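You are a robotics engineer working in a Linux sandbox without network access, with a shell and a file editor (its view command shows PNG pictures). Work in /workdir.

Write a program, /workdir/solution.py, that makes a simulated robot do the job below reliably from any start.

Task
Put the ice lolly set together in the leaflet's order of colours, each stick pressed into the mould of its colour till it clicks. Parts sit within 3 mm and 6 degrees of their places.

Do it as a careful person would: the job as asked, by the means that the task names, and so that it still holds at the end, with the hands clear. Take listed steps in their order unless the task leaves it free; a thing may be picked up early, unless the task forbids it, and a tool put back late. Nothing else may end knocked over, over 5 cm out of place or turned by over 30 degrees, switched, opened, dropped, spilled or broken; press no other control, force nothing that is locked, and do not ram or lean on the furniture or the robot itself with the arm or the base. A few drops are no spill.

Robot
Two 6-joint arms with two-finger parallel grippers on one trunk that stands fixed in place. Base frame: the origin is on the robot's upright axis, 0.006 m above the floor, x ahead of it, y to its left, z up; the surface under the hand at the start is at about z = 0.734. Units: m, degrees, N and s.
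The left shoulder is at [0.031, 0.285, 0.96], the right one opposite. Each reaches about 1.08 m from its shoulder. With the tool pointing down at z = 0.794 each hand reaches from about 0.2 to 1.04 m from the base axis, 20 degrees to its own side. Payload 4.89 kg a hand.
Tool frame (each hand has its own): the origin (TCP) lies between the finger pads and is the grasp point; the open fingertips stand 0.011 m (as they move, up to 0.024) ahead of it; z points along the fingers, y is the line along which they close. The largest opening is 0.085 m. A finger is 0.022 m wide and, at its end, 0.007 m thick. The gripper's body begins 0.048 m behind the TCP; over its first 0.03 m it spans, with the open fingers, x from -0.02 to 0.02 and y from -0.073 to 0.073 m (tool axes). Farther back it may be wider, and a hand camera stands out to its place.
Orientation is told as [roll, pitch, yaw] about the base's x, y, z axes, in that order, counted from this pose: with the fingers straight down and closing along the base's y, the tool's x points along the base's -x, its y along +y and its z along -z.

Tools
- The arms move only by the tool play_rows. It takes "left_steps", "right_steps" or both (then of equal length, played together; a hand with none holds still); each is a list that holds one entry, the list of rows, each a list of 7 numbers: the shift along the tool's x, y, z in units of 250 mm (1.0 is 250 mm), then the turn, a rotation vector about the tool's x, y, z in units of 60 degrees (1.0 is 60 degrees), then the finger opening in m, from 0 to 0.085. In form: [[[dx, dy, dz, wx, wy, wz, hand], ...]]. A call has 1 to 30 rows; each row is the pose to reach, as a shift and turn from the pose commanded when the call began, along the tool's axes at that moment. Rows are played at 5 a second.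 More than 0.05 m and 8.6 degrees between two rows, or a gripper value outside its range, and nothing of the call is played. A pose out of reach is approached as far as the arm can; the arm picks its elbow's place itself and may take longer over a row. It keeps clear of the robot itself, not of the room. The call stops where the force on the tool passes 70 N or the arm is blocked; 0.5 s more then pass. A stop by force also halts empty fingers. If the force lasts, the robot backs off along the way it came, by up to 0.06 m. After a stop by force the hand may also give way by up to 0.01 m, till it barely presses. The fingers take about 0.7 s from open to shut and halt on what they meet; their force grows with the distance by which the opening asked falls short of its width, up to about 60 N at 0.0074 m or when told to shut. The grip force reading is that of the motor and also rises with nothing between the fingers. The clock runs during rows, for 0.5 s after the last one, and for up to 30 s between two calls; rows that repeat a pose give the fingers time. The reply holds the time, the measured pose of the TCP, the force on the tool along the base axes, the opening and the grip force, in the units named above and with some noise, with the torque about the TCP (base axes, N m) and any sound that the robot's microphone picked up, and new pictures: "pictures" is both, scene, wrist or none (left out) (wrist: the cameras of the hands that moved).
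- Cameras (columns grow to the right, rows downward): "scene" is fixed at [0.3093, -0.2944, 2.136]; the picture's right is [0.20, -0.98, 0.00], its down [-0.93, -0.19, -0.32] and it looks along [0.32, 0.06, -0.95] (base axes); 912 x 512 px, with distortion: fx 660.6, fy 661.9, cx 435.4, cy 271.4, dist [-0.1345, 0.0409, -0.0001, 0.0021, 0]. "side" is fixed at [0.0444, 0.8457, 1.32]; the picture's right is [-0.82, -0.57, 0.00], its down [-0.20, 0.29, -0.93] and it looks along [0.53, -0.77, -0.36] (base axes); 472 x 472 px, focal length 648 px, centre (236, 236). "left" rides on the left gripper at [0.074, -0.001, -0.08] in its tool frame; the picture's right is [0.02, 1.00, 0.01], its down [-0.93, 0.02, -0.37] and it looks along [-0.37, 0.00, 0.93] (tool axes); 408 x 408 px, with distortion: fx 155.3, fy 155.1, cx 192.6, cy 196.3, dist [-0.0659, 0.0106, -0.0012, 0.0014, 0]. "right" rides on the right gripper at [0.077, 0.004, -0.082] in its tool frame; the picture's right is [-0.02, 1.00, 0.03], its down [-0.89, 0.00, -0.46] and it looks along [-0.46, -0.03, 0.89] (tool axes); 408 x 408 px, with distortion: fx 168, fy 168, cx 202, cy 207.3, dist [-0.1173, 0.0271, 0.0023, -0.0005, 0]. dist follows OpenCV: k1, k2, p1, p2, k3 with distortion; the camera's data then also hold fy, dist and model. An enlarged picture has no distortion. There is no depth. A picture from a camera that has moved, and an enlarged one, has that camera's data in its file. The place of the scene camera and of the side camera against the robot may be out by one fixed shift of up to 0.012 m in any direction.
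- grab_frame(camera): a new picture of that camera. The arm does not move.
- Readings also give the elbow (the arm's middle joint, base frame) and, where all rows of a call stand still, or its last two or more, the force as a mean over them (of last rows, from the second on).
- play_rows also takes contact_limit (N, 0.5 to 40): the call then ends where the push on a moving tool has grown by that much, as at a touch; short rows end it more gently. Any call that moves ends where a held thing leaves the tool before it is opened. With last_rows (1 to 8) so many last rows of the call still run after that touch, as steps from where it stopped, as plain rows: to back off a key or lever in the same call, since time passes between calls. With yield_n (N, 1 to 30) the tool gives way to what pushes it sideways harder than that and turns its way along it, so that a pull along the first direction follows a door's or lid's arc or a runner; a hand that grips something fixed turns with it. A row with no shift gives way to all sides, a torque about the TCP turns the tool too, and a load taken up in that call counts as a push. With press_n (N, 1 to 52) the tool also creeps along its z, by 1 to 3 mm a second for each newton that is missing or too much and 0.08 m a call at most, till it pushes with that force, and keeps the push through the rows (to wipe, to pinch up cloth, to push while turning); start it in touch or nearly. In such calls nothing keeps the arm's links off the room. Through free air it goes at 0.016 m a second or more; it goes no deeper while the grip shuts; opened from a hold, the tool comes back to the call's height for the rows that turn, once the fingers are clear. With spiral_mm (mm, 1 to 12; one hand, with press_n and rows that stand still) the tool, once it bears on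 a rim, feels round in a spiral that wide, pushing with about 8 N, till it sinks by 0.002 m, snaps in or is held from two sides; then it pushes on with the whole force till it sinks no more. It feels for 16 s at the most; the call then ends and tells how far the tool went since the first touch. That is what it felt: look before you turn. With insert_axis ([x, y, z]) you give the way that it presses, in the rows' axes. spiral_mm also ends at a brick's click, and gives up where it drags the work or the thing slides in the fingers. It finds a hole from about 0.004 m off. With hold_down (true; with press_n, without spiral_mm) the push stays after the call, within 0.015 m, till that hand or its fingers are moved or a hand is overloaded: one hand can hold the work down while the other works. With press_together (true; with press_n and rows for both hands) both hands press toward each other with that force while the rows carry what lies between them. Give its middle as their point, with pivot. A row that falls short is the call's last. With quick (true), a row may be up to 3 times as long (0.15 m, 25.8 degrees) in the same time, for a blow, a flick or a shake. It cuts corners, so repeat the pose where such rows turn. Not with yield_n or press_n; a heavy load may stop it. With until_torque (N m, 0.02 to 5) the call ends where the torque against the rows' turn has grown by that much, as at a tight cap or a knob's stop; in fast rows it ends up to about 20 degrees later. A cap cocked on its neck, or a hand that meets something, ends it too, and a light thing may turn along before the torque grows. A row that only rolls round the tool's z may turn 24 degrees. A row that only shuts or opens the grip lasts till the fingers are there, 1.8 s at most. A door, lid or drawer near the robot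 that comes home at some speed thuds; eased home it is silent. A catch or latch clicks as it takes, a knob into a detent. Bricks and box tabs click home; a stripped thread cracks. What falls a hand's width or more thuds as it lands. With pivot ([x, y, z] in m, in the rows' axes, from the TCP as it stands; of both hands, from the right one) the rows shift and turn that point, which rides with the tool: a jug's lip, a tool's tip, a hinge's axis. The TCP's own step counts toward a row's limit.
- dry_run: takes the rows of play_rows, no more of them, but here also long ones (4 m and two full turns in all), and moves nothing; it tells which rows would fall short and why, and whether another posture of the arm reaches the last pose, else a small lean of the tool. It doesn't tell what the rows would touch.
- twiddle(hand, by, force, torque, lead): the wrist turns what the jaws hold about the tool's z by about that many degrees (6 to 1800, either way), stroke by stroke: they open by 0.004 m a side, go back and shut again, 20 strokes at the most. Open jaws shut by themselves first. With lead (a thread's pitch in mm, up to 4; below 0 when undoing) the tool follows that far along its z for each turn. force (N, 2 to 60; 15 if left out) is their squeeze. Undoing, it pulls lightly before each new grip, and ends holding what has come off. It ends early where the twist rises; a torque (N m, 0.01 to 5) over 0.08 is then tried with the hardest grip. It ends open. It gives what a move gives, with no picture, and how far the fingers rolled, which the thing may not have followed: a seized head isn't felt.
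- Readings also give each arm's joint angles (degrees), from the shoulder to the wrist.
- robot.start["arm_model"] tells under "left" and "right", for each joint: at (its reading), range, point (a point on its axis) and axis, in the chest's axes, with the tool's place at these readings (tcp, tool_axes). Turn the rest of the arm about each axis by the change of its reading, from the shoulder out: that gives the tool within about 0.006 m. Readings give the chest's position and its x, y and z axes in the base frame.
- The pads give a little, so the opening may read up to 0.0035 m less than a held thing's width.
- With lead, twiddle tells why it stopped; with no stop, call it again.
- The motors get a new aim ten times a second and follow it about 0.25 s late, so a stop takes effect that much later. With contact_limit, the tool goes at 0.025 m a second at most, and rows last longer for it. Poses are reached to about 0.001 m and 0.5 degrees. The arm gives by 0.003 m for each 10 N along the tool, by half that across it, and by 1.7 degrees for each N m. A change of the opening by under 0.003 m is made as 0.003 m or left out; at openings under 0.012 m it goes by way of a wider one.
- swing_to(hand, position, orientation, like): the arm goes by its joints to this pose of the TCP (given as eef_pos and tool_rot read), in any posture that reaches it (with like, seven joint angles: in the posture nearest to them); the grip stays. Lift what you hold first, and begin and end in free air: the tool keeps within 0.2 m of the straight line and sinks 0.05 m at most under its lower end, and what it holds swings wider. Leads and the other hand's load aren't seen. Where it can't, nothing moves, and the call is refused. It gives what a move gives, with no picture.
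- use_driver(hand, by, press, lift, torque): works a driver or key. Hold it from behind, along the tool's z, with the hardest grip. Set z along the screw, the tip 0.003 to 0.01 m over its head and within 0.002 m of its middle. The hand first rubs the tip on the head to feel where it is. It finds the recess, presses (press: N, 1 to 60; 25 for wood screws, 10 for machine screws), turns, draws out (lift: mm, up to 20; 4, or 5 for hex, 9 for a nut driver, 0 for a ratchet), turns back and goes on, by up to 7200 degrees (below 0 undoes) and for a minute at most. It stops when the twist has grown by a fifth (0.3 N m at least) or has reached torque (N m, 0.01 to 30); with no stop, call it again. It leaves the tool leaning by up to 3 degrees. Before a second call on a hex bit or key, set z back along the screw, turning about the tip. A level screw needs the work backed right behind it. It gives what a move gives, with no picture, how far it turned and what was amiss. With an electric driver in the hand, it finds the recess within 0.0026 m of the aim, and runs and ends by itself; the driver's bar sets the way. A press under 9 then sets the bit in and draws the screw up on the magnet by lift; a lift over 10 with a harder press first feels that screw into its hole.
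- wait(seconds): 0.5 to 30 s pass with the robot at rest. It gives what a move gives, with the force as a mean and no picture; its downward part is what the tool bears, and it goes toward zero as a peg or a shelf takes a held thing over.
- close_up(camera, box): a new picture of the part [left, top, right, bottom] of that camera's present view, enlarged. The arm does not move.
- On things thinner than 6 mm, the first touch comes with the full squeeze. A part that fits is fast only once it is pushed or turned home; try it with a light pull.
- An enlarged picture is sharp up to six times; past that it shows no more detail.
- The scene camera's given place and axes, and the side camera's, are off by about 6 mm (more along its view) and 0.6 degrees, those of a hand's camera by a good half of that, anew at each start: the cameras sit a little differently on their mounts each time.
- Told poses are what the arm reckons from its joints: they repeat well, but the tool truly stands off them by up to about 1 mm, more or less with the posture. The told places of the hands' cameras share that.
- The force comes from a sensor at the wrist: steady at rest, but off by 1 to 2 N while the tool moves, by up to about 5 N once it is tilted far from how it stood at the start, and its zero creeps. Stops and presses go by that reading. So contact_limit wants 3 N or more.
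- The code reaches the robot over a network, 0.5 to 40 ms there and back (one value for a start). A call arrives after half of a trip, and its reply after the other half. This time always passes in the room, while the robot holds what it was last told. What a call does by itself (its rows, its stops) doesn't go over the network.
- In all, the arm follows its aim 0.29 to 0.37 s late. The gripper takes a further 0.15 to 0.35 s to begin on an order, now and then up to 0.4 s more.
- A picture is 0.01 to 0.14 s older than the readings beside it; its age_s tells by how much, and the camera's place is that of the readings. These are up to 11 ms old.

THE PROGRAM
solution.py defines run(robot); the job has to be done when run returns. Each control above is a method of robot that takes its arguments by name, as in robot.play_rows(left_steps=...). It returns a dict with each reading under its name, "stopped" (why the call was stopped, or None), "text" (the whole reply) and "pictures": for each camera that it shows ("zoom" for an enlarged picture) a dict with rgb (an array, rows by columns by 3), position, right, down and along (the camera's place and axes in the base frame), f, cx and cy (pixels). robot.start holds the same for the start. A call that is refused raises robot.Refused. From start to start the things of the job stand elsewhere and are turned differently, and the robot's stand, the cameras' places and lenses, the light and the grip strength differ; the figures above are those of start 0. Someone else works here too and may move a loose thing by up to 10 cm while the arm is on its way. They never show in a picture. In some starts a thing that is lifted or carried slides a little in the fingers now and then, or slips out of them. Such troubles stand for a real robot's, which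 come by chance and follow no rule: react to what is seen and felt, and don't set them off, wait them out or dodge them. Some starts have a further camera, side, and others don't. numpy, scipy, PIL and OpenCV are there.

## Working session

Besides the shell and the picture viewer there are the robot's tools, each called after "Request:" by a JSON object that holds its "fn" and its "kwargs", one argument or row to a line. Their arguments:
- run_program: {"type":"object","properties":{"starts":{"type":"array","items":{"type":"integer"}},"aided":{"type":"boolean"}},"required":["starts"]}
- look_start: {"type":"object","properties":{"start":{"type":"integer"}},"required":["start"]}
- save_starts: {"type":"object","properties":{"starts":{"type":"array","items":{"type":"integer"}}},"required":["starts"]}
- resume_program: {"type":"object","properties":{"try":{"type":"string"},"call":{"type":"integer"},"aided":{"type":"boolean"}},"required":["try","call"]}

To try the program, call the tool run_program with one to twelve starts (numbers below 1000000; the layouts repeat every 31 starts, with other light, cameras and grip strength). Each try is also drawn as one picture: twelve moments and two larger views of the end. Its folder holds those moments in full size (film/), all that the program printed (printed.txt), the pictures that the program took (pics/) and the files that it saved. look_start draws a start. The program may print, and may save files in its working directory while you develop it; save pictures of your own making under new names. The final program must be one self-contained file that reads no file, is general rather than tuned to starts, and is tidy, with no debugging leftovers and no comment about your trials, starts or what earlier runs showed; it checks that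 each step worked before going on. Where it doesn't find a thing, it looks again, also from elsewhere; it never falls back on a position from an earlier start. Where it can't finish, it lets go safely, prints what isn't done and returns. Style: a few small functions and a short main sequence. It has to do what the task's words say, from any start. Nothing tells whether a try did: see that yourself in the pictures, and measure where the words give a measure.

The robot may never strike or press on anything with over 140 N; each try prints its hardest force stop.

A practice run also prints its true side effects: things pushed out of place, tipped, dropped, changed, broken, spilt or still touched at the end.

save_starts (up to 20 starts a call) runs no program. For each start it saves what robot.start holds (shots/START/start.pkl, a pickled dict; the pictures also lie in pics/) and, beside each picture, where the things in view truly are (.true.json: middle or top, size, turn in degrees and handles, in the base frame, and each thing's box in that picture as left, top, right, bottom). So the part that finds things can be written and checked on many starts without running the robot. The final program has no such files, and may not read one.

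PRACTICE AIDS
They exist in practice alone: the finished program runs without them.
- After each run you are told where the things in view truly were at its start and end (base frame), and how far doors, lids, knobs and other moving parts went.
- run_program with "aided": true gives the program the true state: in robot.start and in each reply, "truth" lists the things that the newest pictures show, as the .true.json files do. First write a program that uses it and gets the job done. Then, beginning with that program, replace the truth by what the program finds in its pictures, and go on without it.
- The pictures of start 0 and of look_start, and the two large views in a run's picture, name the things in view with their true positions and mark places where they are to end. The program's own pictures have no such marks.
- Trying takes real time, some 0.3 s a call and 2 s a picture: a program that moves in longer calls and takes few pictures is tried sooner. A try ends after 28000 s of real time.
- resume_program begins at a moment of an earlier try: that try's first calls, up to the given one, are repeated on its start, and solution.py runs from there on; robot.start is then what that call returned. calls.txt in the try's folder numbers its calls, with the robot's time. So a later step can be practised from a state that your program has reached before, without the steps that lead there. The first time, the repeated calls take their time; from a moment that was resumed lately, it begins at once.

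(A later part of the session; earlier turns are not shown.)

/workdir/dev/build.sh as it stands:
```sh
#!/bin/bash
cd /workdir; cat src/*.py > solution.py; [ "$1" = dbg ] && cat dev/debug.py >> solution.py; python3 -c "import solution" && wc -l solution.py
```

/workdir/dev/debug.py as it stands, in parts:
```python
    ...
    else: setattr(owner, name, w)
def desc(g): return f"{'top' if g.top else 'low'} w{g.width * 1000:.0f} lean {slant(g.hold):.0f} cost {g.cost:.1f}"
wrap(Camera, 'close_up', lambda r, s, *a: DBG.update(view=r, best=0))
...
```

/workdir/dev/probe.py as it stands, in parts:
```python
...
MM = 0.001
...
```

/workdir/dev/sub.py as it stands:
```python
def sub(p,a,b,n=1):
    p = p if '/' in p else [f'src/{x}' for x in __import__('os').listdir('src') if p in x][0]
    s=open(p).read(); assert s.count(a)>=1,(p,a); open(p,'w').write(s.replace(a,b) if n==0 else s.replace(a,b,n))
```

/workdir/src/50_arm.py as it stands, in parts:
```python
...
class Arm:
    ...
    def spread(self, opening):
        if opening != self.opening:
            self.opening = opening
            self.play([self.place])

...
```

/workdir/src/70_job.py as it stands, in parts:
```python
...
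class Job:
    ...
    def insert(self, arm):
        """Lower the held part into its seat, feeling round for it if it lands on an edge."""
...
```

```bash
cd /workdir && grep -h gripped runs/018_start*/log.txt | awk '{split($4,a,"/"); printf "%.0f:%.1f ", a[2], a[1]-a[2]}' | fold -w 200; cat > /tmp/e3.py <<'EOF'
import sys; sys.path.insert(0,'dev')
from sub import sub
sub('50_','''        if self.part and self.width < min(self.grasp.width - 2.5 * MM, self.opening + 1.5 * MM):
''','''        if self.part and self.width < self.opening + 1.5 * MM:
''')
sub('50_','''        self.spread(max(0, grasp.width - 8 * MM))
        if self.width < MM or abs(self.width - grasp.width) > (7 if grasp.skew else 2) * MM:
''','''        doubt = (8 if grasp.skew else 2) * MM
        self.spread(max(0, grasp.width - doubt - 6 * MM))
        if self.width < 1.5 * MM or abs(self.width - grasp.width) > doubt:
''')
EOF
python3 /tmp/e3.py; sed -i 's/w{g.width \* 1000:.0f} lean/w{g.width * 1000:.0f} skew {g.skew} lean/' dev/debug.py; dev/build.sh dbg
```

```text
18:-0.3 49:0.1 49:0.5 49:0.5 49:0.1 49:0.1 49:0.1 10:0.0 12:-0.1 10:0.0 12:-0.1 10:0.0 12:-0.1 12:-0.1 12:-0.1 10:0.0 12:-0.1 58:0.1 47:-0.2 47:-0.2 47:-0.2 40:0.1 47:-0.2 27:-0.3 40:0.1 47:-0.2 47:-0
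.2 10:0.0 12:0.0 21:1.0 10:0.0 12:0.0 10:0.0 12:0.0 10:0.0 12:0.0 12:0.0 56:-0.3 56:-0.3 45:-0.1 45:-0.1 45:-0.1 45:-0.1 45:-0.1 45:-0.1 10:0.0 11:0.0 11:0.0 10:0.0 11:0.0 11:0.0 11:0.0 16:-0.2 44:0.2
 44:0.2 44:0.2 44:0.2 44:0.2 44:0.2 9:-0.1 11:0.1 11:0.1 9:-0.1 11:0.1 9:-0.1 11:0.1 9:-0.1 11:0.1 11:0.1 59:-0.2 48:-0.1 48:-0.1 41:0.0 48:-0.1 48:-0.1 48:-0.1 48:-0.1 10:0.2 10:0.2 12:0.2 12:-0.3 10
:-0.1 12:-0.3 12:0.2 10:-0.1 12:-0.3 10:0.2 12:0.2 61:0.2 49:0.2 28:0.3 28:0.3 42:1.7 49:0.5 49:0.2 49:0.5 22:0.8 10:0.0 10:0.0 12:0.0 10:0.0 12:0.0 12:0.0 4:-0.3 12:0.0 12:0.0 10:0.0 12:0.0 12:0.0 60
:0.3 60:-0.2 60:0.3 60:0.3 60:0.3 60:0.3 61:-0.1 49:0.1 49:0.1 49:0.1 49:0.1 49:0.1 49:0.1 10:-0.1 12:0.0 12:0.0 10:-0.1 12:0.0 12:0.0 12:0.0 10:-0.1 22:0.4 1625 solution.py
```

Request:
{"fn": "run_program", "kwargs": {
  "starts": [1,5,6,8,9,10,11,13,45,15,16,28],
  "aided": true
}}

```text
start 1: the program ran to its end; ended at 573 s after 316 calls; force stops 0; side effects: none; picture: runs/019_start1/film.png
truly, at the start (base frame, m): lolly stand middle [0.78, 0.087, 0.782], turned -96.0 degrees; lolly rack middle [0.849, 0.456, 0.761], turned -172.0 degrees; lolly mould middle [0.938, 0.198, 0.779], turned 164.0 degrees; lolly mould middle [0.845, 0.299, 0.786], turned 94.0 degrees; lolly mould middle [0.694, 0.323, 0.786], turned -52.0 degrees; lolly mould middle [0.84, 0.374, 0.786], turned 94.0 degrees; lolly mould middle [0.921, 0.127, 0.779], turned 170.0 degrees; lolly mould middle [0.761, 0.293, 0.786], turned 94.0 degrees; lolly stick middle [0.844, -0.073, 0.752], turned -16.0 degrees; lolly stick middle [0.696, -0.005, 0.752], turned 167.0 degrees; lolly stick middle [0.971, -0.048, 0.752], turned 24.0 degrees; lolly stick middle [0.876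, -0.145, 0.789], turned -92.0 degrees; lolly stick middle [0.869, -0.22, 0.789], turned -95.0 degrees; lolly stick middle [1.029, -0.159, 0.756], turned 46.0 degrees; mould board middle [0.835, 0.379, 0.76], turned -86.0 degrees; stick board middle [0.867, -0.182, 0.76], turned -95.0 degrees
truly, at the end (base frame, m): lolly stand middle [0.782, 0.087, 0.782], turned -96.0 degrees; lolly rack middle [0.782, 0.088, 0.815], turned -96.0 degrees; lolly mould middle [0.792, 0.187, 0.798], turned -96.0 degrees; lolly mould middle [0.788, 0.147, 0.798], turned -96.0 degrees; lolly mould middle [0.784, 0.107, 0.798], turned 84.0 degrees; lolly mould middle [0.779, 0.068, 0.798], turned -96.0 degrees; lolly mould middle [0.776, 0.028, 0.798], turned 84.0 degrees; lolly mould middle [0.772, -0.011, 0.798], turned -96.0 degrees; lolly stick middle [0.792, 0.187, 0.836], turned -96.0 degrees; lolly stick middle [0.789, 0.147, 0.836], turned -95.0 degrees; lolly stick middle [0.785, 0.107, 0.836], turned -96.0 degrees; lolly stick middle [0.78, 0.068, 0.836], turned 84.0 degrees; lolly stick middle [0.776, 0.028, 0.836], turned 84.0 degrees; lolly stick middle [0.772, -0.011, 0.836], turned -96.0 degrees
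The set is put together.

start 5: the program ran to its end; ended at 675 s after 382 calls; force stops 0; side effects: none; picture: runs/019_start5/film.png
truly, at the start (base frame, m): lolly stand middle [0.784, -0.013, 0.795], turned -84.0 degrees; lolly rack middle [0.861, 0.367, 0.774], turned -9.0 degrees; lolly mould middle [0.852, 0.271, 0.799], turned -100.0 degrees; lolly mould middle [0.962, 0.305, 0.799], turned 97.0 degrees; lolly mould middle [0.769, 0.284, 0.799], turned 79.0 degrees; lolly mould middle [0.979, -0.077, 0.793], turned -87.0 degrees; lolly mould middle [0.903, 0.071, 0.793], turned 75.0 degrees; lolly mould middle [0.697, 0.235, 0.799], turned 139.0 degrees; lolly stick middle [0.976, -0.166, 0.765], turned 100.0 degrees; lolly stick middle [0.719, -0.262, 0.771], turned 66.0 degrees; lolly stick middle [0.733, -0.352, 0.768], turned -100.0 degrees; lolly stick middle [0.696, -0.197, 0.768], turned -118.0 degrees; lolly stick middle [0.865, -0.316, 0.803], turned -92.0 degrees; lolly stick middle [0.869, -0.24, 0.803], turned -93.0 degrees; yellow t-shirt middle [0.853, -0.514, 0.782], its own corners (two of the hem, then the upper outer ends) [[0.773, -0.526, 0.75], [0.845, -0.505, 0.75], [0.904, -0.611, 0.75], [0.793, -0.447, 0.75]], the middle of its top edge [0.946, -0.532, 0.75], 20% lying open; stick board middle [0.862, -0.278, 0.773], turned -93.0 degrees
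truly, at the end (base frame, m): lolly stand middle [0.784, -0.013, 0.795], turned -84.0 degrees; lolly rack middle [0.784, -0.013, 0.828], turned 96.0 degrees; lolly mould middle [0.773, 0.086, 0.811], turned 97.0 degrees; lolly mould middle [0.777, 0.046, 0.811], turned 96.0 degrees; lolly mould middle [0.782, 0.006, 0.811], turned -84.0 degrees; lolly mould middle [0.786, -0.033, 0.811], turned 96.0 degrees; lolly mould middle [0.791, -0.073, 0.811], turned -84.0 degrees; lolly mould middle [0.794, -0.112, 0.811], turned 96.0 degrees; lolly stick middle [0.774, 0.086, 0.849], turned -83.0 degrees; lolly stick middle [0.777, 0.046, 0.849], turned 96.0 degrees; lolly stick middle [0.782, 0.006, 0.849], turned 96.0 degrees; lolly stick middle [0.787, -0.033, 0.849], turned 96.0 degrees; lolly stick middle [0.791, -0.073, 0.849], turned -84.0 degrees; lolly stick middle [0.795, -0.112, 0.849], turned -84.0 degrees
The set is put together.

start 6: the program ran to its end; ended at 575 s after 354 calls; force stops 0; side effects: none; picture: runs/019_start6/film.png
truly, at the start (base frame, m): lolly stand middle [0.715, -0.086, 0.794], turned 34.0 degrees; lolly rack middle [0.899, 0.314, 0.773], turned -17.0 degrees; lolly mould middle [0.668, 0.08, 0.76], turned -133.0 degrees; lolly mould middle [0.876, 0.221, 0.798], turned -107.0 degrees; lolly mould middle [0.796, 0.245, 0.798], turned 73.0 degrees; lolly mould middle [0.73, 0.256, 0.798], turned -176.0 degrees; lolly mould middle [1.009, 0.223, 0.798], turned -117.0 degrees; lolly mould middle [0.973, 0.022, 0.792], turned -172.0 degrees; lolly stick middle [0.663, -0.255, 0.77], turned 18.0 degrees; lolly stick middle [0.668, -0.346, 0.77], turned 84.0 degrees; lolly stick middle [0.938, -0.282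, 0.801], turned 173.0 degrees; lolly stick middle [0.893, 0.041, 0.763], turned 60.0 degrees; lolly stick middle [0.816, -0.288, 0.802], turned 89.0 degrees; lolly stick middle [0.815, -0.362, 0.802], turned -91.0 degrees; stick board middle [0.81, -0.325, 0.772], turned -91.0 degrees; mould board middle [0.872, 0.227, 0.772], turned -107.0 degrees
truly, at the end (base frame, m): lolly stand middle [0.715, -0.086, 0.794], turned 34.0 degrees; lolly rack middle [0.716, -0.086, 0.827], turned -146.0 degrees; lolly mould middle [0.635, -0.142, 0.81], turned -146.0 degrees; lolly mould middle [0.667, -0.119, 0.81], turned -146.0 degrees; lolly mould middle [0.7, -0.097, 0.81], turned 34.0 degrees; lolly mould middle [0.732, -0.075, 0.81], turned -146.0 degrees; lolly mould middle [0.765, -0.052, 0.81], turned -146.0 degrees; lolly mould middle [0.797, -0.031, 0.81], turned -146.0 degrees; lolly stick middle [0.635, -0.142, 0.847], turned -146.0 degrees; lolly stick middle [0.667, -0.12, 0.847], turned -146.0 degrees; lolly stick middle [0.7, -0.097, 0.847], turned 34.0 degrees; lolly stick middle [0.732, -0.075, 0.847], turned -146.0 degrees; lolly stick middle [0.765, -0.053, 0.847], turned 34.0 degrees; lolly stick middle [0.797, -0.031, 0.848], turned -146.0 degrees
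The set is put together.

start 8: the program ran to its end; ended at 574 s after 326 calls; force stops 0; side effects: none; picture: runs/019_start8/film.png
truly, at the start (base frame, m): lolly stand middle [0.754, -0.045, 0.781], turned -142.0 degrees; lolly rack middle [0.862, 0.299, 0.761], turned 178.0 degrees; lolly mould middle [1.093, 0.25, 0.779], turned 61.0 degrees; lolly mould middle [0.799, 0.141, 0.785], turned 94.0 degrees; lolly mould middle [0.873, 0.217, 0.785], turned 94.0 degrees; lolly mould middle [0.961, -0.115, 0.779], turned 7.0 degrees; lolly mould middle [0.692, 0.151, 0.779], turned 100.0 degrees; lolly mould middle [0.795, 0.212, 0.785], turned 94.0 degrees; lolly stick middle [0.723, -0.343, 0.752], turned 60.0 degrees; lolly stick middle [0.884, -0.295, 0.788], turned 98.0 degrees; lolly stick middle [0.978, -0.416, 0.753], turned -150.0 degrees; lolly stick middle [0.898, -0.365, 0.788], turned 102.0 degrees; lolly stick middle [0.733, -0.232, 0.753], turned -145.0 degrees; lolly stick middle [0.721, -0.422, 0.753], turned -108.0 degrees; stick board middle [0.886, -0.331, 0.76], turned -78.0 degrees; yellow t-shirt middle [0.848, -0.575, 0.771], its own corners (two of the hem, then the upper outer ends) [[0.768, -0.584, 0.74], [0.841, -0.566, 0.739], [0.896, -0.673, 0.739], [0.791, -0.506, 0.739]], the middle of its top edge [0.94, -0.596, 0.74], 20% lying open
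truly, at the end (base frame, m): lolly stand middle [0.754, -0.045, 0.781], turned -142.0 degrees; lolly rack middle [0.754, -0.045, 0.812], turned 38.0 degrees; lolly mould middle [0.828, 0.011, 0.797], turned 37.0 degrees; lolly mould middle [0.798, -0.01, 0.797], turned -142.0 degrees; lolly mould middle [0.769, -0.033, 0.797], turned -142.0 degrees; lolly mould middle [0.74, -0.056, 0.797], turned 38.0 degrees; lolly mould middle [0.71, -0.08, 0.797], turned 38.0 degrees; lolly mould middle [0.68, -0.102, 0.797], turned -143.0 degrees; lolly stick middle [0.828, 0.011, 0.832], turned 37.0 degrees; lolly stick middle [0.799, -0.011, 0.831], turned -142.0 degrees; lolly stick middle [0.769, -0.034, 0.831], turned 38.0 degrees; lolly stick middle [0.74, -0.056, 0.832], turned -142.0 degrees; lolly stick middle [0.71, -0.08, 0.831], turned 38.0 degrees; lolly stick middle [0.681, -0.103, 0.832], turned -143.0 degrees
The set is put together.

start 9: the program ran to its end; ended at 767 s after 494 calls; force stops 0; side effects: lolly green stick on the floor; picture: runs/019_start9/film.png
truly, at the start (base frame, m): lolly stand middle [0.752, 0.061, 0.773], turned -78.0 degrees; lolly rack middle [0.852, 0.427, 0.753], turned 2.0 degrees; lolly mould middle [0.87, 0.108, 0.771], turned -96.0 degrees; lolly mould middle [0.909, 0.038, 0.771], turned 134.0 degrees; lolly mould middle [0.709, 0.308, 0.771], turned 8.0 degrees; lolly mould middle [0.652, 0.359, 0.751], turned 90.0 degrees; lolly mould middle [0.861, 0.338, 0.777], turned -91.0 degrees; lolly mould middle [0.956, 0.142, 0.771], turned -3.0 degrees; lolly stick middle [0.866, -0.088, 0.755], turned -123.0 degrees; lolly stick middle [0.708, -0.131, 0.75], turned 56.0 degrees; lolly stick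 middle [0.888, -0.055, 0.745], turned 119.0 degrees; lolly stick middle [1.057, -0.187, 0.745], turned 22.0 degrees; lolly stick middle [0.85, -0.165, 0.78], turned 97.0 degrees; lolly stick middle [0.854, -0.234, 0.78], turned 90.0 degrees; mould board middle [0.856, 0.343, 0.752], turned -88.0 degrees; stick board middle [0.847, -0.2, 0.752], turned -87.0 degrees
truly, at the end (base frame, m): lolly stand middle [0.752, 0.061, 0.773], turned -78.0 degrees; lolly rack middle [0.752, 0.062, 0.804], turned -78.0 degrees; lolly mould middle [0.732, 0.152, 0.788], turned 102.0 degrees; lolly mould middle [0.74, 0.116, 0.788], turned -78.0 degrees; lolly mould middle [0.747, 0.08, 0.788], turned -78.0 degrees; lolly mould middle [0.755, 0.044, 0.788], turned 102.0 degrees; lolly mould middle [0.763, 0.008, 0.788], turned 102.0 degrees; lolly mould middle [0.77, -0.028, 0.788], turned -78.0 degrees; lolly stick middle [-0.138, 0.783, 0.005], turned -60.0 degrees; lolly stick middle [0.741, 0.116, 0.823], turned 102.0 degrees; lolly stick middle [0.747, 0.08, 0.823], turned 102.0 degrees; lolly stick middle [0.756, 0.044, 0.823], turned 102.0 degrees; lolly stick middle [0.763, 0.008, 0.823], turned 102.0 degrees; lolly stick middle [0.77, -0.028, 0.823], turned 102.0 degrees
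Not done: green stick

start 10: the program ran to its end; ended at 538 s after 323 calls; force stops 0; side effects: none; picture: runs/019_start10/film.png
truly, at the start (base frame, m): lolly stand middle [0.744, -0.025, 0.793], turned -76.0 degrees; lolly rack middle [0.793, 0.369, 0.775], turned 6.0 degrees; lolly mould middle [0.833, 0.037, 0.791], turned -170.0 degrees; lolly mould middle [0.936, 0.104, 0.791], turned -145.0 degrees; lolly mould middle [0.725, 0.267, 0.799], turned 96.0 degrees; lolly mould middle [0.667, 0.204, 0.799], turned -82.0 degrees; lolly mould middle [0.808, 0.276, 0.799], turned 96.0 degrees; lolly mould middle [1.001, 0.314, 0.791], turned 42.0 degrees; lolly stick middle [0.703, -0.252, 0.768], turned -147.0 degrees; lolly stick middle [0.702, -0.334, 0.762], turned 28.0 degrees; lolly stick middle [0.95, -0.09, 0.763], turned 96.0 degrees; lolly stick middle [0.866, -0.059, 0.763], turned 135.0 degrees; lolly stick middle [0.864, -0.247, 0.801], turned -84.0 degrees; lolly stick middle [0.873, -0.322, 0.801], turned -84.0 degrees; stick board middle [0.863, -0.286, 0.771], turned -84.0 degrees; mould board middle [0.802, 0.281, 0.773], turned -84.0 degrees
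truly, at the end (base frame, m): lolly stand middle [0.744, -0.025, 0.793], turned -76.0 degrees; lolly rack middle [0.744, -0.026, 0.827], turned -76.0 degrees; lolly mould middle [0.721, 0.071, 0.81], turned 104.0 degrees; lolly mould middle [0.73, 0.032, 0.81], turned 104.0 degrees; lolly mould middle [0.74, -0.007, 0.81], turned -76.0 degrees; lolly mould middle [0.749, -0.045, 0.81], turned 104.0 degrees; lolly mould middle [0.759, -0.084, 0.81], turned -76.0 degrees; lolly mould middle [0.769, -0.122, 0.81], turned -76.0 degrees; lolly stick middle [0.722, 0.071, 0.848], turned 104.0 degrees; lolly stick middle [0.73, 0.032, 0.848], turned 104.0 degrees; lolly stick middle [0.74, -0.007, 0.848], turned 105.0 degrees; lolly stick middle [0.749, -0.045, 0.848], turned 104.0 degrees; lolly stick middle [0.759, -0.084, 0.848], turned -76.0 degrees; lolly stick middle [0.769, -0.122, 0.848], turned -77.0 degrees
The set is put together.

start 11: the program ran to its end; ended at 639 s after 374 calls; force stops 0; side effects: none; picture: runs/019_start11/film.png
truly, at the start (base frame, m): lolly stand middle [0.719, 0.024, 0.776], turned 56.0 degrees; lolly rack middle [0.847, 0.436, 0.758], turned 1.0 degrees; lolly mould middle [0.939, -0.023, 0.774], turned -180.0 degrees; lolly mould middle [0.854, 0.345, 0.782], turned 91.0 degrees; lolly mould middle [0.634, 0.296, 0.743], turned -167.0 degrees; lolly mould middle [0.978, 0.162, 0.774], turned 151.0 degrees; lolly mould middle [0.893, 0.132, 0.774], turned -169.0 degrees; lolly mould middle [0.772, 0.269, 0.781], turned 91.0 degrees; lolly stick middle [0.638, -0.18, 0.747], turned 55.0 degrees; lolly stick middle [0.861, -0.251, 0.784], turned -90.0 degrees; lolly stick middle [0.927, -0.361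, 0.747], turned -128.0 degrees; lolly stick middle [0.855, -0.177, 0.784], turned 91.0 degrees; lolly stick middle [0.701, -0.241, 0.751], turned -139.0 degrees; lolly stick middle [0.978, -0.12, 0.747], turned 107.0 degrees; stick board middle [0.853, -0.215, 0.755], turned -85.0 degrees; yellow t-shirt middle [0.824, -0.46, 0.764], its own corners (two of the hem, then the upper outer ends) [[0.744, -0.469, 0.732], [0.817, -0.451, 0.732], [0.871, -0.559, 0.732], [0.768, -0.39, 0.732]], the middle of its top edge [0.916, -0.482, 0.733], 20% lying open
truly, at the end (base frame, m): lolly stand middle [0.719, 0.024, 0.776], turned 56.0 degrees; lolly rack middle [0.72, 0.024, 0.81], turned 56.0 degrees; lolly mould middle [0.665, -0.058, 0.793], turned 56.0 degrees; lolly mould middle [0.686, -0.024, 0.793], turned 56.0 degrees; lolly mould middle [0.709, 0.008, 0.793], turned 56.0 degrees; lolly mould middle [0.731, 0.04, 0.793], turned 56.0 degrees; lolly mould middle [0.753, 0.073, 0.793], turned -124.0 degrees; lolly mould middle [0.775, 0.106, 0.793], turned 56.0 degrees; lolly stick middle [0.665, -0.058, 0.83], turned -124.0 degrees; lolly stick middle [0.687, -0.025, 0.831], turned -124.0 degrees; lolly stick middle [0.709, 0.008, 0.83], turned -124.0 degrees; lolly stick middle [0.732, 0.04, 0.83], turned 56.0 degrees; lolly stick middle [0.753, 0.073, 0.83], turned -124.0 degrees; lolly stick middle [0.978, -0.12, 0.747], turned 107.0 degrees
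Not done: purple stick

start 13: the program ran to its end; ended at 649 s after 366 calls; force stops 0; side effects: none; picture: runs/019_start13/film.png
truly, at the start (base frame, m): lolly stand middle [0.742, -0.039, 0.783], turned -77.0 degrees; lolly rack middle [0.81, 0.336, 0.762], turned -171.0 degrees; lolly mould middle [0.929, 0.099, 0.781], turned -171.0 degrees; lolly mould middle [0.816, 0.254, 0.787], turned 94.0 degrees; lolly mould middle [0.581, 0.213, 0.749], turned -168.0 degrees; lolly mould middle [0.822, 0.179, 0.787], turned 94.0 degrees; lolly mould middle [0.844, 0.057, 0.781], turned -20.0 degrees; lolly mould middle [0.739, 0.172, 0.787], turned 94.0 degrees; lolly stick middle [0.694, -0.31, 0.751], turned 30.0 degrees; lolly stick middle [0.665, -0.212, 0.753], turned 126.0 degrees; lolly stick middle [0.874, -0.035, 0.753], turned -139.0 degrees; lolly stick middle [0.977, -0.117, 0.753], turned 150.0 degrees; lolly stick middle [0.869, -0.334, 0.791], turned -87.0 degrees; lolly stick middle [0.869, -0.258, 0.791], turned -90.0 degrees; mould board middle [0.811, 0.259, 0.761], turned -86.0 degrees; stick board middle [0.864, -0.296, 0.761], turned -90.0 degrees
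truly, at the end (base frame, m): lolly stand middle [0.742, -0.039, 0.783], turned -77.0 degrees; lolly rack middle [0.742, -0.039, 0.816], turned 103.0 degrees; lolly mould middle [0.719, 0.058, 0.8], turned -77.0 degrees; lolly mould middle [0.728, 0.018, 0.8], turned -77.0 degrees; lolly mould middle [0.737, -0.02, 0.8], turned -77.0 degrees; lolly mould middle [0.746, -0.059, 0.8], turned -77.0 degrees; lolly mould middle [0.756, -0.098, 0.8], turned 103.0 degrees; lolly mould middle [0.765, -0.137, 0.8], turned -77.0 degrees; lolly stick middle [0.72, 0.058, 0.837], turned 103.0 degrees; lolly stick middle [0.729, 0.018, 0.837], turned 103.0 degrees; lolly stick middle [0.738, -0.02, 0.837], turned 103.0 degrees; lolly stick middle [0.747, -0.059, 0.837], turned 103.0 degrees; lolly stick middle [0.756, -0.098, 0.837], turned -77.0 degrees; lolly stick middle [0.765, -0.136, 0.837], turned -77.0 degrees
The set is put together.

start 45: the program ran to its end; ended at 1424 s after 1276 calls; force stops 0; side effects: lolly red stick on the floor; lolly orange stick on the floor; picture: runs/019_start45/film.png
truly, at the start (base frame, m): lolly stand middle [0.779, -0.032, 0.782], turned -91.0 degrees; lolly rack middle [0.882, 0.331, 0.761], turned -178.0 degrees; lolly mould middle [0.922, -0.023, 0.78], turned -178.0 degrees; lolly mould middle [0.885, -0.11, 0.78], turned -67.0 degrees; lolly mould middle [0.525, 0.25, 0.749], turned 144.0 degrees; lolly mould middle [0.791, 0.182, 0.787], turned -94.0 degrees; lolly mould middle [0.88, 0.251, 0.787], turned -94.0 degrees; lolly mould middle [0.69, 0.051, 0.78], turned -9.0 degrees; lolly stick middle [0.701, -0.203, 0.756], turned -153.0 degrees; lolly stick middle [0.843, -0.199, 0.753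], turned 4.0 degrees; lolly stick middle [0.702, -0.374, 0.757], turned 169.0 degrees; lolly stick middle [0.814, -0.402, 0.751], turned 31.0 degrees; lolly stick middle [0.866, -0.259, 0.79], turned -94.0 degrees; lolly stick middle [0.861, -0.335, 0.79], turned -94.0 degrees; stick board middle [0.858, -0.297, 0.76], turned -94.0 degrees; yellow t-shirt middle [0.81, -0.53, 0.77], its own corners (two of the hem, then the upper outer ends) [[0.729, -0.535, 0.738], [0.803, -0.52, 0.738], [0.852, -0.631, 0.737], [0.757, -0.458, 0.737]], the middle of its top edge [0.9, -0.557, 0.738], 20% lying open
truly, at the end (base frame, m): lolly stand middle [0.779, -0.046, 0.782], turned -95.0 degrees; lolly rack middle [0.755, -0.04, 0.795], turned 75.0 degrees; lolly mould middle [0.783, 0.056, 0.796], turned -105.0 degrees; lolly mould middle [0.771, 0.017, 0.795], turned 74.0 degrees; lolly mould middle [0.761, -0.02, 0.795], turned -105.0 degrees; lolly mould middle [0.75, -0.06, 0.795], turned 75.0 degrees; lolly mould middle [0.74, -0.098, 0.795], turned 74.0 degrees; lolly mould middle [0.729, -0.136, 0.795], turned 74.0 degrees; lolly stick middle [0.78, 0.051, 0.833], turned -105.0 degrees; lolly stick middle [0.573, -0.096, 0.752], turned 18.0 degrees; lolly stick middle [0.73, 0.425, 0.755], turned -48.0 degrees; lolly stick middle [0.575, -0.049, 0.752], turned 0.0 degrees; lolly stick middle [0.449, -0.492, 0.012], turned 93.0 degrees; lolly stick middle [0.401, -0.637, 0.023], turned -64.0 degrees
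Not done: red stick, orange stick, yellow stick, blue stick, purple stick

start 15: the program ran to its end; ended at 621 s after 347 calls; force stops 0; side effects: none; picture: runs/019_start15/film.png
truly, at the start (base frame, m): lolly stand middle [0.734, -0.034, 0.777], turned -7.0 degrees; lolly rack middle [0.847, 0.315, 0.757], turned 180.0 degrees; lolly mould middle [0.776, 0.082, 0.775], turned -60.0 degrees; lolly mould middle [0.951, -0.003, 0.775], turned -172.0 degrees; lolly mould middle [0.858, 0.222, 0.78], turned -94.0 degrees; lolly mould middle [0.696, 0.222, 0.775], turned -131.0 degrees; lolly mould middle [0.782, 0.227, 0.78], turned -94.0 degrees; lolly mould middle [1.047, 0.216, 0.775], turned 61.0 degrees; lolly stick middle [0.823, -0.205, 0.749], turned 1.0 degrees; lolly stick middle [0.689, -0.335, 0.755], turned 73.0 degrees; lolly stick middle [0.998, -0.403, 0.749], turned 105.0 degrees; lolly stick middle [0.915, -0.21, 0.749], turned -51.0 degrees; lolly stick middle [0.827, -0.309, 0.784], turned 92.0 degrees; lolly stick middle [0.83, -0.378, 0.784], turned 92.0 degrees; mould board middle [0.854, 0.227, 0.757], turned -94.0 degrees; stick board middle [0.824, -0.344, 0.757], turned -88.0 degrees
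truly, at the end (base frame, m): lolly stand middle [0.734, -0.033, 0.777], turned -7.0 degrees; lolly rack middle [0.734, -0.033, 0.807], turned 173.0 degrees; lolly mould middle [0.645, -0.022, 0.792], turned -7.0 degrees; lolly mould middle [0.68, -0.026, 0.792], turned 173.0 degrees; lolly mould middle [0.717, -0.031, 0.792], turned -7.0 degrees; lolly mould middle [0.752, -0.036, 0.792], turned 173.0 degrees; lolly mould middle [0.789, -0.04, 0.792], turned 173.0 degrees; lolly mould middle [0.825, -0.045, 0.792], turned -7.0 degrees; lolly stick middle [0.645, -0.022, 0.826], turned 173.0 degrees; lolly stick middle [0.68, -0.026, 0.826], turned 173.0 degrees; lolly stick middle [0.717, -0.031, 0.826], turned -7.0 degrees; lolly stick middle [0.752, -0.036, 0.826], turned 174.0 degrees; lolly stick middle [0.789, -0.04, 0.826], turned -8.0 degrees; lolly stick middle [0.825, -0.045, 0.826], turned -8.0 degrees
The set is put together.

start 16: the program ran to its end; ended at 573 s after 346 calls; force stops 0; side effects: none; picture: runs/019_start16/film.png
truly, at the start (base frame, m): lolly stand middle [0.722, -0.021, 0.78], turned -24.0 degrees; lolly rack middle [0.861, 0.338, 0.76], turned -168.0 degrees; lolly mould middle [1.095, 0.27, 0.778], turned -94.0 degrees; lolly mould middle [0.858, 0.258, 0.784], turned 94.0 degrees; lolly mould middle [0.729, 0.198, 0.784], turned -175.0 degrees; lolly mould middle [0.986, 0.077, 0.778], turned -100.0 degrees; lolly mould middle [0.677, 0.202, 0.778], turned 160.0 degrees; lolly mould middle [0.782, 0.179, 0.784], turned 94.0 degrees; lolly stick middle [0.72, -0.205, 0.755], turned 96.0 degrees; lolly stick middle [0.877, -0.258, 0.788], turned -95.0 degrees; lolly stick middle [0.797, -0.382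, 0.755], turned -35.0 degrees; lolly stick middle [0.871, -0.331, 0.788], turned -92.0 degrees; lolly stick middle [0.71, -0.299, 0.755], turned 109.0 degrees; lolly stick middle [0.973, -0.155, 0.751], turned 129.0 degrees; mould board middle [0.852, 0.262, 0.759], turned -86.0 degrees; stick board middle [0.869, -0.294, 0.759], turned -94.0 degrees
truly, at the end (base frame, m): lolly stand middle [0.722, -0.021, 0.78], turned -24.0 degrees; lolly rack middle [0.722, -0.022, 0.813], turned 156.0 degrees; lolly mould middle [0.634, 0.018, 0.796], turned 156.0 degrees; lolly mould middle [0.669, 0.001, 0.796], turned 156.0 degrees; lolly mould middle [0.704, -0.014, 0.796], turned 156.0 degrees; lolly mould middle [0.739, -0.03, 0.796], turned 156.0 degrees; lolly mould middle [0.774, -0.046, 0.796], turned 156.0 degrees; lolly mould middle [0.809, -0.061, 0.796], turned 156.0 degrees; lolly stick middle [0.634, 0.018, 0.833], turned 156.0 degrees; lolly stick middle [0.669, 0.002, 0.833], turned 156.0 degrees; lolly stick middle [0.704, -0.014, 0.833], turned 156.0 degrees; lolly stick middle [0.739, -0.03, 0.833], turned 156.0 degrees; lolly stick middle [0.774, -0.045, 0.833], turned 156.0 degrees; lolly stick middle [0.809, -0.062, 0.832], turned -24.0 degrees
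The set is put together.

start 28: the program ran to its end; ended at 638 s after 356 calls; force stops 0; side effects: none; picture: runs/019_start28/film.png
truly, at the start (base frame, m): lolly stand middle [0.762, -0.01, 0.787], turned -85.0 degrees; lolly rack middle [0.806, 0.367, 0.766], turned -175.0 degrees; lolly mould middle [0.945, 0.101, 0.785], turned -31.0 degrees; lolly mould middle [0.87, 0.009, 0.785], turned 140.0 degrees; lolly mould middle [0.668, 0.29, 0.791], turned 134.0 degrees; lolly mould middle [0.82, 0.272, 0.791], turned 95.0 degrees; lolly mould middle [1.049, 0.28, 0.764], turned 103.0 degrees; lolly mould middle [0.678, 0.194, 0.791], turned -19.0 degrees; lolly stick middle [0.875, -0.308, 0.795], turned -84.0 degrees; lolly stick middle [0.722, -0.234, 0.763], turned -81.0 degrees; lolly stick middle [0.932, -0.388, 0.757], turned -78.0 degrees; lolly stick middle [0.869, -0.233, 0.795], turned -85.0 degrees; lolly stick middle [0.747, -0.279, 0.795], turned 33.0 degrees; lolly stick middle [1.056, -0.3, 0.757], turned -104.0 degrees; stick board middle [0.867, -0.272, 0.765], turned -85.0 degrees; yellow t-shirt middle [0.855, -0.513, 0.774], its own corners (two of the hem, then the upper outer ends) [[0.776, -0.529, 0.742], [0.847, -0.505, 0.742], [0.91, -0.608, 0.742], [0.793, -0.449, 0.742]], the middle of its top edge [0.949, -0.528, 0.742], 20% lying open
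truly, at the end (base frame, m): lolly stand middle [0.762, -0.01, 0.787], turned -85.0 degrees; lolly rack middle [0.762, -0.01, 0.82], turned 95.0 degrees; lolly mould middle [0.753, 0.09, 0.803], turned 96.0 degrees; lolly mould middle [0.756, 0.05, 0.803], turned -84.0 degrees; lolly mould middle [0.759, 0.011, 0.803], turned -84.0 degrees; lolly mould middle [0.764, -0.029, 0.803], turned -84.0 degrees; lolly mould middle [0.767, -0.069, 0.803], turned -84.0 degrees; lolly mould middle [0.771, -0.109, 0.803], turned 95.0 degrees; lolly stick middle [0.753, 0.09, 0.841], turned -84.0 degrees; lolly stick middle [0.757, 0.05, 0.841], turned 96.0 degrees; lolly stick middle [0.759, 0.011, 0.841], turned 96.0 degrees; lolly stick middle [0.764, -0.029, 0.841], turned -84.0 degrees; lolly stick middle [0.767, -0.069, 0.841], turned -84.0 degrees; lolly stick middle [0.772, -0.108, 0.841], turned -85.0 degrees
The set is put together.
```

```bash
cd /workdir; dev/tr 019; echo; dev/lg 019 45 40 110
```

```text
== 019_start1
== 019_start10
== 019_start11
  purple stick: no hand can get at the purple stick #301 #315 #330 #344 #358 #372
== 019_start13
== 019_start15
== 019_start16
== 019_start28
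  red stick: the red stick is not where it was #283
== 019_start45
  rack: the rack slipped out of the fingers #61
  yellow stick: the yellow stick is not seen in the other hand #256
  yellow stick: the stand is not to be seen #297 #333 #370 #406 #443
  blue stick: the blue stick slipped out of the fingers #470
  blue stick: the stand is not to be seen #506 #542 #578 #614 #650
  purple stick: the purple stick is not seen in the other hand #661
  purple stick: the stand is not to be seen #704 #740 #776 #813 #850
  orange stick: the orange stick slipped out of the fingers #880
  orange stick: the stand is not to be seen #916 #952 #988 #1024 #1061
  red stick: the red stick slipped out of the fingers #1091
  red stick: the stand is not to be seen #1128 #1165 #1201 #1238 #1275
== 019_start5
== 019_start6
  green stick: the green stick is not where it was #199
== 019_start8
== 019_start9
  rack: the rack slipped out of the fingers #57
  green stick: the green stick slipped out of the fingers #217 #253
  green stick: the green stick is not to be seen #281 #307 #334 #360

[42 #53] found [('blue mould', 0.89, 0.0), ('green mould', 0.79, 0.3), ('purple mould', 0.79, 0.2), ('red mould', 0.81, 0.2), ('orange mould', 0.8, 0.
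[42 #53] found [('orange stick', 0.75, 0.3), ('green stick', 0.85, 0.0), ('yellow stick', 0.85, 0.2), ('red stick', 0.8, 0.2), ('blue stick', 0.85, 0.
[42 #53] surveyed, missing [] level 0.7361 size 1.0478
[42 #53] plan rack left top w18 skew 0 lean 0 cost 1.0 slant 0 room [0.2 3. ] 0.6s
[60 #55] follow left rack True 0.86 moved [0.6 0.4 -0.6] err [0.4 0.1 0.6] tilt 0/0 d7
[60 #55] plan rack left top w18 skew 0 lean 0 cost 1.0 slant 0 room [0.2 3. ] 0.4s
[68 #59] gripped 17.7/17.8
[73 #61] . left {} [670.1 -31.6 897.7] F [0.8 -0.1 0. ] g 0.0032 r13 held thing left the to 
[73 #61] !! rack: the rack slipped out of the fingers
[79 #66] stand True 0.72 moved [0.4 0.1 0.1] d8
[79 #71] follow scene red mould False 0.14 moved [0. 0. 0.] err [5.5 -38.9 35.1] tilt 0/86 d9
[79 #81] fixture rack True 0.84 d10
[79 #83] found [('red mould', 0.75, 0.2)]
[79 #83] surveyed, missing [] level 0.7361 size 1.0478
[88 #85] follow right rack True 0.83 moved [1.1 -2.3 -14.1] err [0.2 -0.6 0.3] tilt 0/0 d11
[88 #85] plan rack right top w61 skew 0 lean 0 cost 0.6 slant 0 room [1.8 6. ] 2.6s
[97 #87] follow right rack True 0.98 moved [-0.5 0.3 -0.4] err [-0.3 -0.3 -0.1] tilt 0/0 d12
[97 #87] plan rack right top w61 skew 0 lean 0 cost 0.6 slant 0 room [2.6 6. ] 2.8s
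[107 #91] gripped 61.2/60.8
[116 #95] held 0.85 slid [0.3 0.1 0.2 -0.5 0.2 -0.4] err [0.4 0.1 -0.4] tilt 1/0 d13
[116 #96] stand True 0.86 moved [-0.7 -0.6 -0.1] d14
[120 #98] feel False [-0.4 0.9 -0.9]
[120 #98] press False [-0.4 0.9 -0.9]
[123 #101] stand True 0.64 moved [0.9 0.4 -0. ] d15
[123 #101] SEATED rack 0.83 [-0. -0. -0.] err [-0.2 -0.4 -0.3] tilt 0/0 d16
[123 #101] plan green mould right top w49 skew 0 lean 20 cost 0.0 slant 20 room [0. 6.] 0.3s
[127 #103] follow right green mould True 0.79 moved [1.4 0.1 -2.1] err [0.5 0.4 0.3] tilt 0/0 d17
[127 #103] plan green mould right top w49 skew 0 lean 20 cost 0.0 slant 20 room [0. 6.] 0.1s
[134 #107] gripped 49.2/49.2
[140 #110] held 0.73 slid [0. 0.1 0.2 0.3 -0.2 -0.1] err [-0.8 0.3 -0.2] tilt 1/1 d18
```

```bash
cd /workdir && dev/lg 019 45 222 300 170; echo; dev/lg 019 9 200 256 170
```

```text
[335 #222] gripped 10.3/10.5
[337 #223] hand over top w12 skew 0 lean 0 cost 0.0 slants 60 50 0.3s
[345 #226] held 0.85 slid [0.3 0. 0.8 0. 0.1 0.1] err [0.4 0.3 -0. ] tilt 50/50 d52
[348 #228] taker sees 0.83 [0.8 0.2 -0.7 -0.1 0.2 -0.5] err [0.6 0.1 1.1] tilt 50/50 d53
[355 #232] gripped 12.0/12.0
[366 #237] held 0.85 slid [-0.5 0.2 0.2 -0.4 0.1 0.1] err [-0.1 -0.4 0.4] tilt 0/0 d54
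[366 #238] stand True 0.79 moved [0.3 0.1 0.1] d55
[371 #240] . left {cl 5} [782.3 66.7 881.7] F [1.4 -0.4 2.1] g 0.012 r16 force on the tool chan snap
[371 #240] feel True [0.3 0.4 -0. ]
[371 #240] press True [0.3 0.4 -0. ]
[374 #242] plan yellow stick right low w10 skew 0 lean 70 cost 1.4 slant 11 room [1.4 3. ] 0.5s
[386 #247] follow right yellow stick True 0.89 moved [0.1 0.4 -0.3] err [-1. 0.7 -0.2] tilt 79/78 d56
[386 #247] plan yellow stick right low w10 skew 0 lean 70 cost 1.4 slant 10 room [1. 3.] 0.4s
[393 #251] gripped 10.3/10.5
[395 #252] hand over top w22 skew 0 lean 10 cost 1.0 slants 40 40 0.2s
[400 #253] . right {} [538.2 -1.7 875.6] F [-0.8 -0.9 0.5] g 0.0103 thud
[400 #254] held 0.54 slid [2.6 -0. 0.4 -0. -9.8 0. ] err [0.1 -7.7 6.5] tilt 20/46 d57
[404 #256] !! yellow stick: the yellow stick is not seen in the other hand
[414 #259] . right {cl 4} [550.3 -49.6 769.4] F [0. 0.1 -0.2] g 0.0103 r12 force on the tool chan 
[414 #259] feel True [80.4 -168.6 -100.2]
[421 #265] stand False 0.12 moved [0. 0. 0.] d58
[421 #265] follow scene stand False 0.12 moved [0. 0. 0.] err [1.3 13.5 0.8] tilt 0/0 d59
[421 #267] stand False 0.18 moved [0. 0. 0.] d60
[421 #267] follow scene stand False 0.18 moved [0. 0. 0.] err [-25.8 13.5 0.8] tilt 0/0 d61
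[421 #268] stand False 0.21 moved [0. 0. 0.] d62
[421 #268] follow scene stand False 0.21 moved [0. 0. 0.] err [-25.8 16.5 0.8] tilt 0/0 d63
[421 #269] stand False 0.13 moved [0. 0. 0.] d64
[421 #269] follow scene stand False 0.13 moved [0. 0. 0.] err [1.3 191.3 0.8] tilt 0/0 d65
[427 #272] stand False 0.38 moved [0. 0. 0.] d66
[427 #272] follow left stand False 0.38 moved [0. 0. 0.] err [204.9 -153.6 0.8] tilt 0/0 d67
[427 #273] stand False 0.08 moved [0. 0. 0.] d68
[427 #273] follow left stand False 0.08 moved [0. 0. 0.] err [204.9 -159.7 0.8] tilt 0/0 d69
[427 #274] stand False 0.1 moved [0. 0. 0.] d70
[427 #274] follow left stand False 0.1 moved [0. 0. 0.] err [-13.9 174.5 0.8] tilt 0/0 d71
[431 #277] stand False 0.16 moved [0. 0. 0.] d72
[431 #277] follow left stand False 0.16 moved [0. 0. 0.] err [174.5 77.3 0.8] tilt 0/0 d73
[431 #278] stand False 0.06 moved [0. 0. 0.] d74
[431 #278] follow left stand False 0.06 moved [0. 0. 0.] err [-98.9 -165.8 0.8] tilt 0/0 d75
[431 #279] stand False 0.4 moved [0. 0. 0.] d76
[431 #279] follow left stand False 0.4 moved [0. 0. 0.] err [-92.9 -168.8 0.8] tilt 0/0 d77
[442 #285] stand False 0.16 moved [0. 0. 0.] d78
[442 #285] follow right stand False 0.16 moved [0. 0. 0.] err [-38.2 -29.1 0.8] tilt 0/0 d79
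[442 #286] stand False 0.17 moved [0. 0. 0.] d80
[442 #286] follow right stand False 0.17 moved [0. 0. 0.] err [-32.1 -20. 0.8] tilt 0/0 d81
[442 #287] stand False 0.12 moved [0. 0. 0.] d82
[442 #287] follow right stand False 0.12 moved [0. 0. 0.] err [204.9 -150.6 0.8] tilt 0/0 d83
[445 #290] stand False 0.11 moved [0. 0. 0.] d84
[445 #290] follow right stand False 0.11 moved [0. 0. 0.] err [168.5 -80.7 0.8] tilt 0/0 d85
[445 #291] stand False 0.11 moved [0. 0. 0.] d86
[445 #291] follow right stand False 0.11 moved [0. 0. 0.] err [-83.8 -156.7 0.8] tilt 0/0 d87
[445 #292] stand False 0.12 moved [0. 0. 0.] d88
[445 #292] follow right stand False 0.12 moved [0. 0. 0.] err [-86.8 -159.8 0.8] tilt 0/0 d89
[450 #295] stand False 0.12 moved [0. 0. 0.] d90
[450 #295] follow right stand False 0.12 moved [0. 0. 0.] err [-26.1 -47.3 0.8] tilt 0/0 d91
[450 #296] stand False 0.16 moved [0. 0. 0.] d92
[450 #296] follow right stand False 0.16 moved [0. 0. 0.] err [-44.3 -38.2 0.8] tilt 0/0 d93
[450 #297] stand False 0.09 moved [0. 0. 0.] d94
[450 #297] follow right stand False 0.09 moved [0. 0. 0.] err [13.4 -59.5 0.8] tilt 0/0 d95
[450 #297] !! yellow stick: the stand is not to be seen

[308 #201] held 0.76 slid [-0.9 0.1 -0.3 -0. 0.2 -0.1] err [0.5 -1. 0.3] tilt 0/1 d44
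[308 #202] stand True 0.84 moved [0.5 -0.4 -0.4] d45
[315 #204] . left {cl 5} [770.6 -24.7 836.7] F [0.8 -0.6 0.5] g 0.0456 r20 force on the tool chan 
[315 #204] feel True [0.2 0. 0.2]
[315 #204] press False [0.2 0. 0.2]
[318 #207] stand True 0.84 moved [-0.2 0.3 0.3] d46
[318 #207] SEATED red mould 0.77 [-0.1 -0.1 -0. ] err [0. -0.2 0.7] tilt 0/0 d47
[318 #207] plan green stick right low w3 skew 0 lean 100 cost 0.2 slant 13 room [0. 6.] 0.3s
[331 #212] follow right green stick True 0.84 moved [1.8 -0.7 -1.7] err [0.1 0.1 1.1] tilt 112/112 d48
[331 #212] plan green stick right low w3 skew 0 lean 110 cost 0.2 slant 2 room [0.2 6. ] 0.1s
[337 #216] gripped 3.6/3.5
[339 #217] . right {} [881.7 -98.4 849.5] F [-0.2 0.3 -0.9] g 0.0 r7 held thing left the too 
[339 #217] !! green stick: the green stick slipped out of the fingers
[346 #222] stand True 0.77 moved [-0.1 0.2 -0.1] d49
[346 #231] found [('green stick', 0.9, 0.0)]
[346 #231] surveyed, missing [] level 0.7298 size 0.9679
[354 #234] follow right green stick True 0.81 moved [1. -0.7 -2.6] err [0.1 -0.1 0. ] tilt 112/112 d50
[354 #234] plan green stick right low w3 skew 0 lean 90 cost 0.2 slant 22 room [1.9 1.5] 0.4s
[358 #236] follow right green stick True 0.79 moved [0.1 -0.5 -0.2] err [0.2 -0.5 -0.1] tilt 112/112 d51
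[358 #236] plan green stick right low w3 skew 0 lean 90 cost 0.2 slant 22 room [2.1 1.5] 0.3s
[365 #240] gripped 3.1/3.5
[367 #241] hand over top w11 skew 0 lean 0 cost 0.0 slants 50 42 0.3s
[372 #243] held 0.83 slid [-0.6 -0.2 0.4 0.1 -0.1 -0.3] err [-0.5 0.3 0.8] tilt 42/42 d52
[375 #245] taker sees 0.86 [0.1 -0.4 -0.7 -0.2 0.5 -0.1] err [-0. 0.7 1.5] tilt 42/42 d53
[383 #249] gripped 11.2/11.1
[392 #253] . left {} [642.5 95.2 954.6] F [-0.3 -0.4 -0.7] g 0.0025 r8 held thing left the too thud
[392 #253] !! green stick: the green stick slipped out of the fingers
[395 #254] . left {} [330.5 449.6 1029.8] F [0.6 -0.3 0.3] g 0.0025 thud, thud
```

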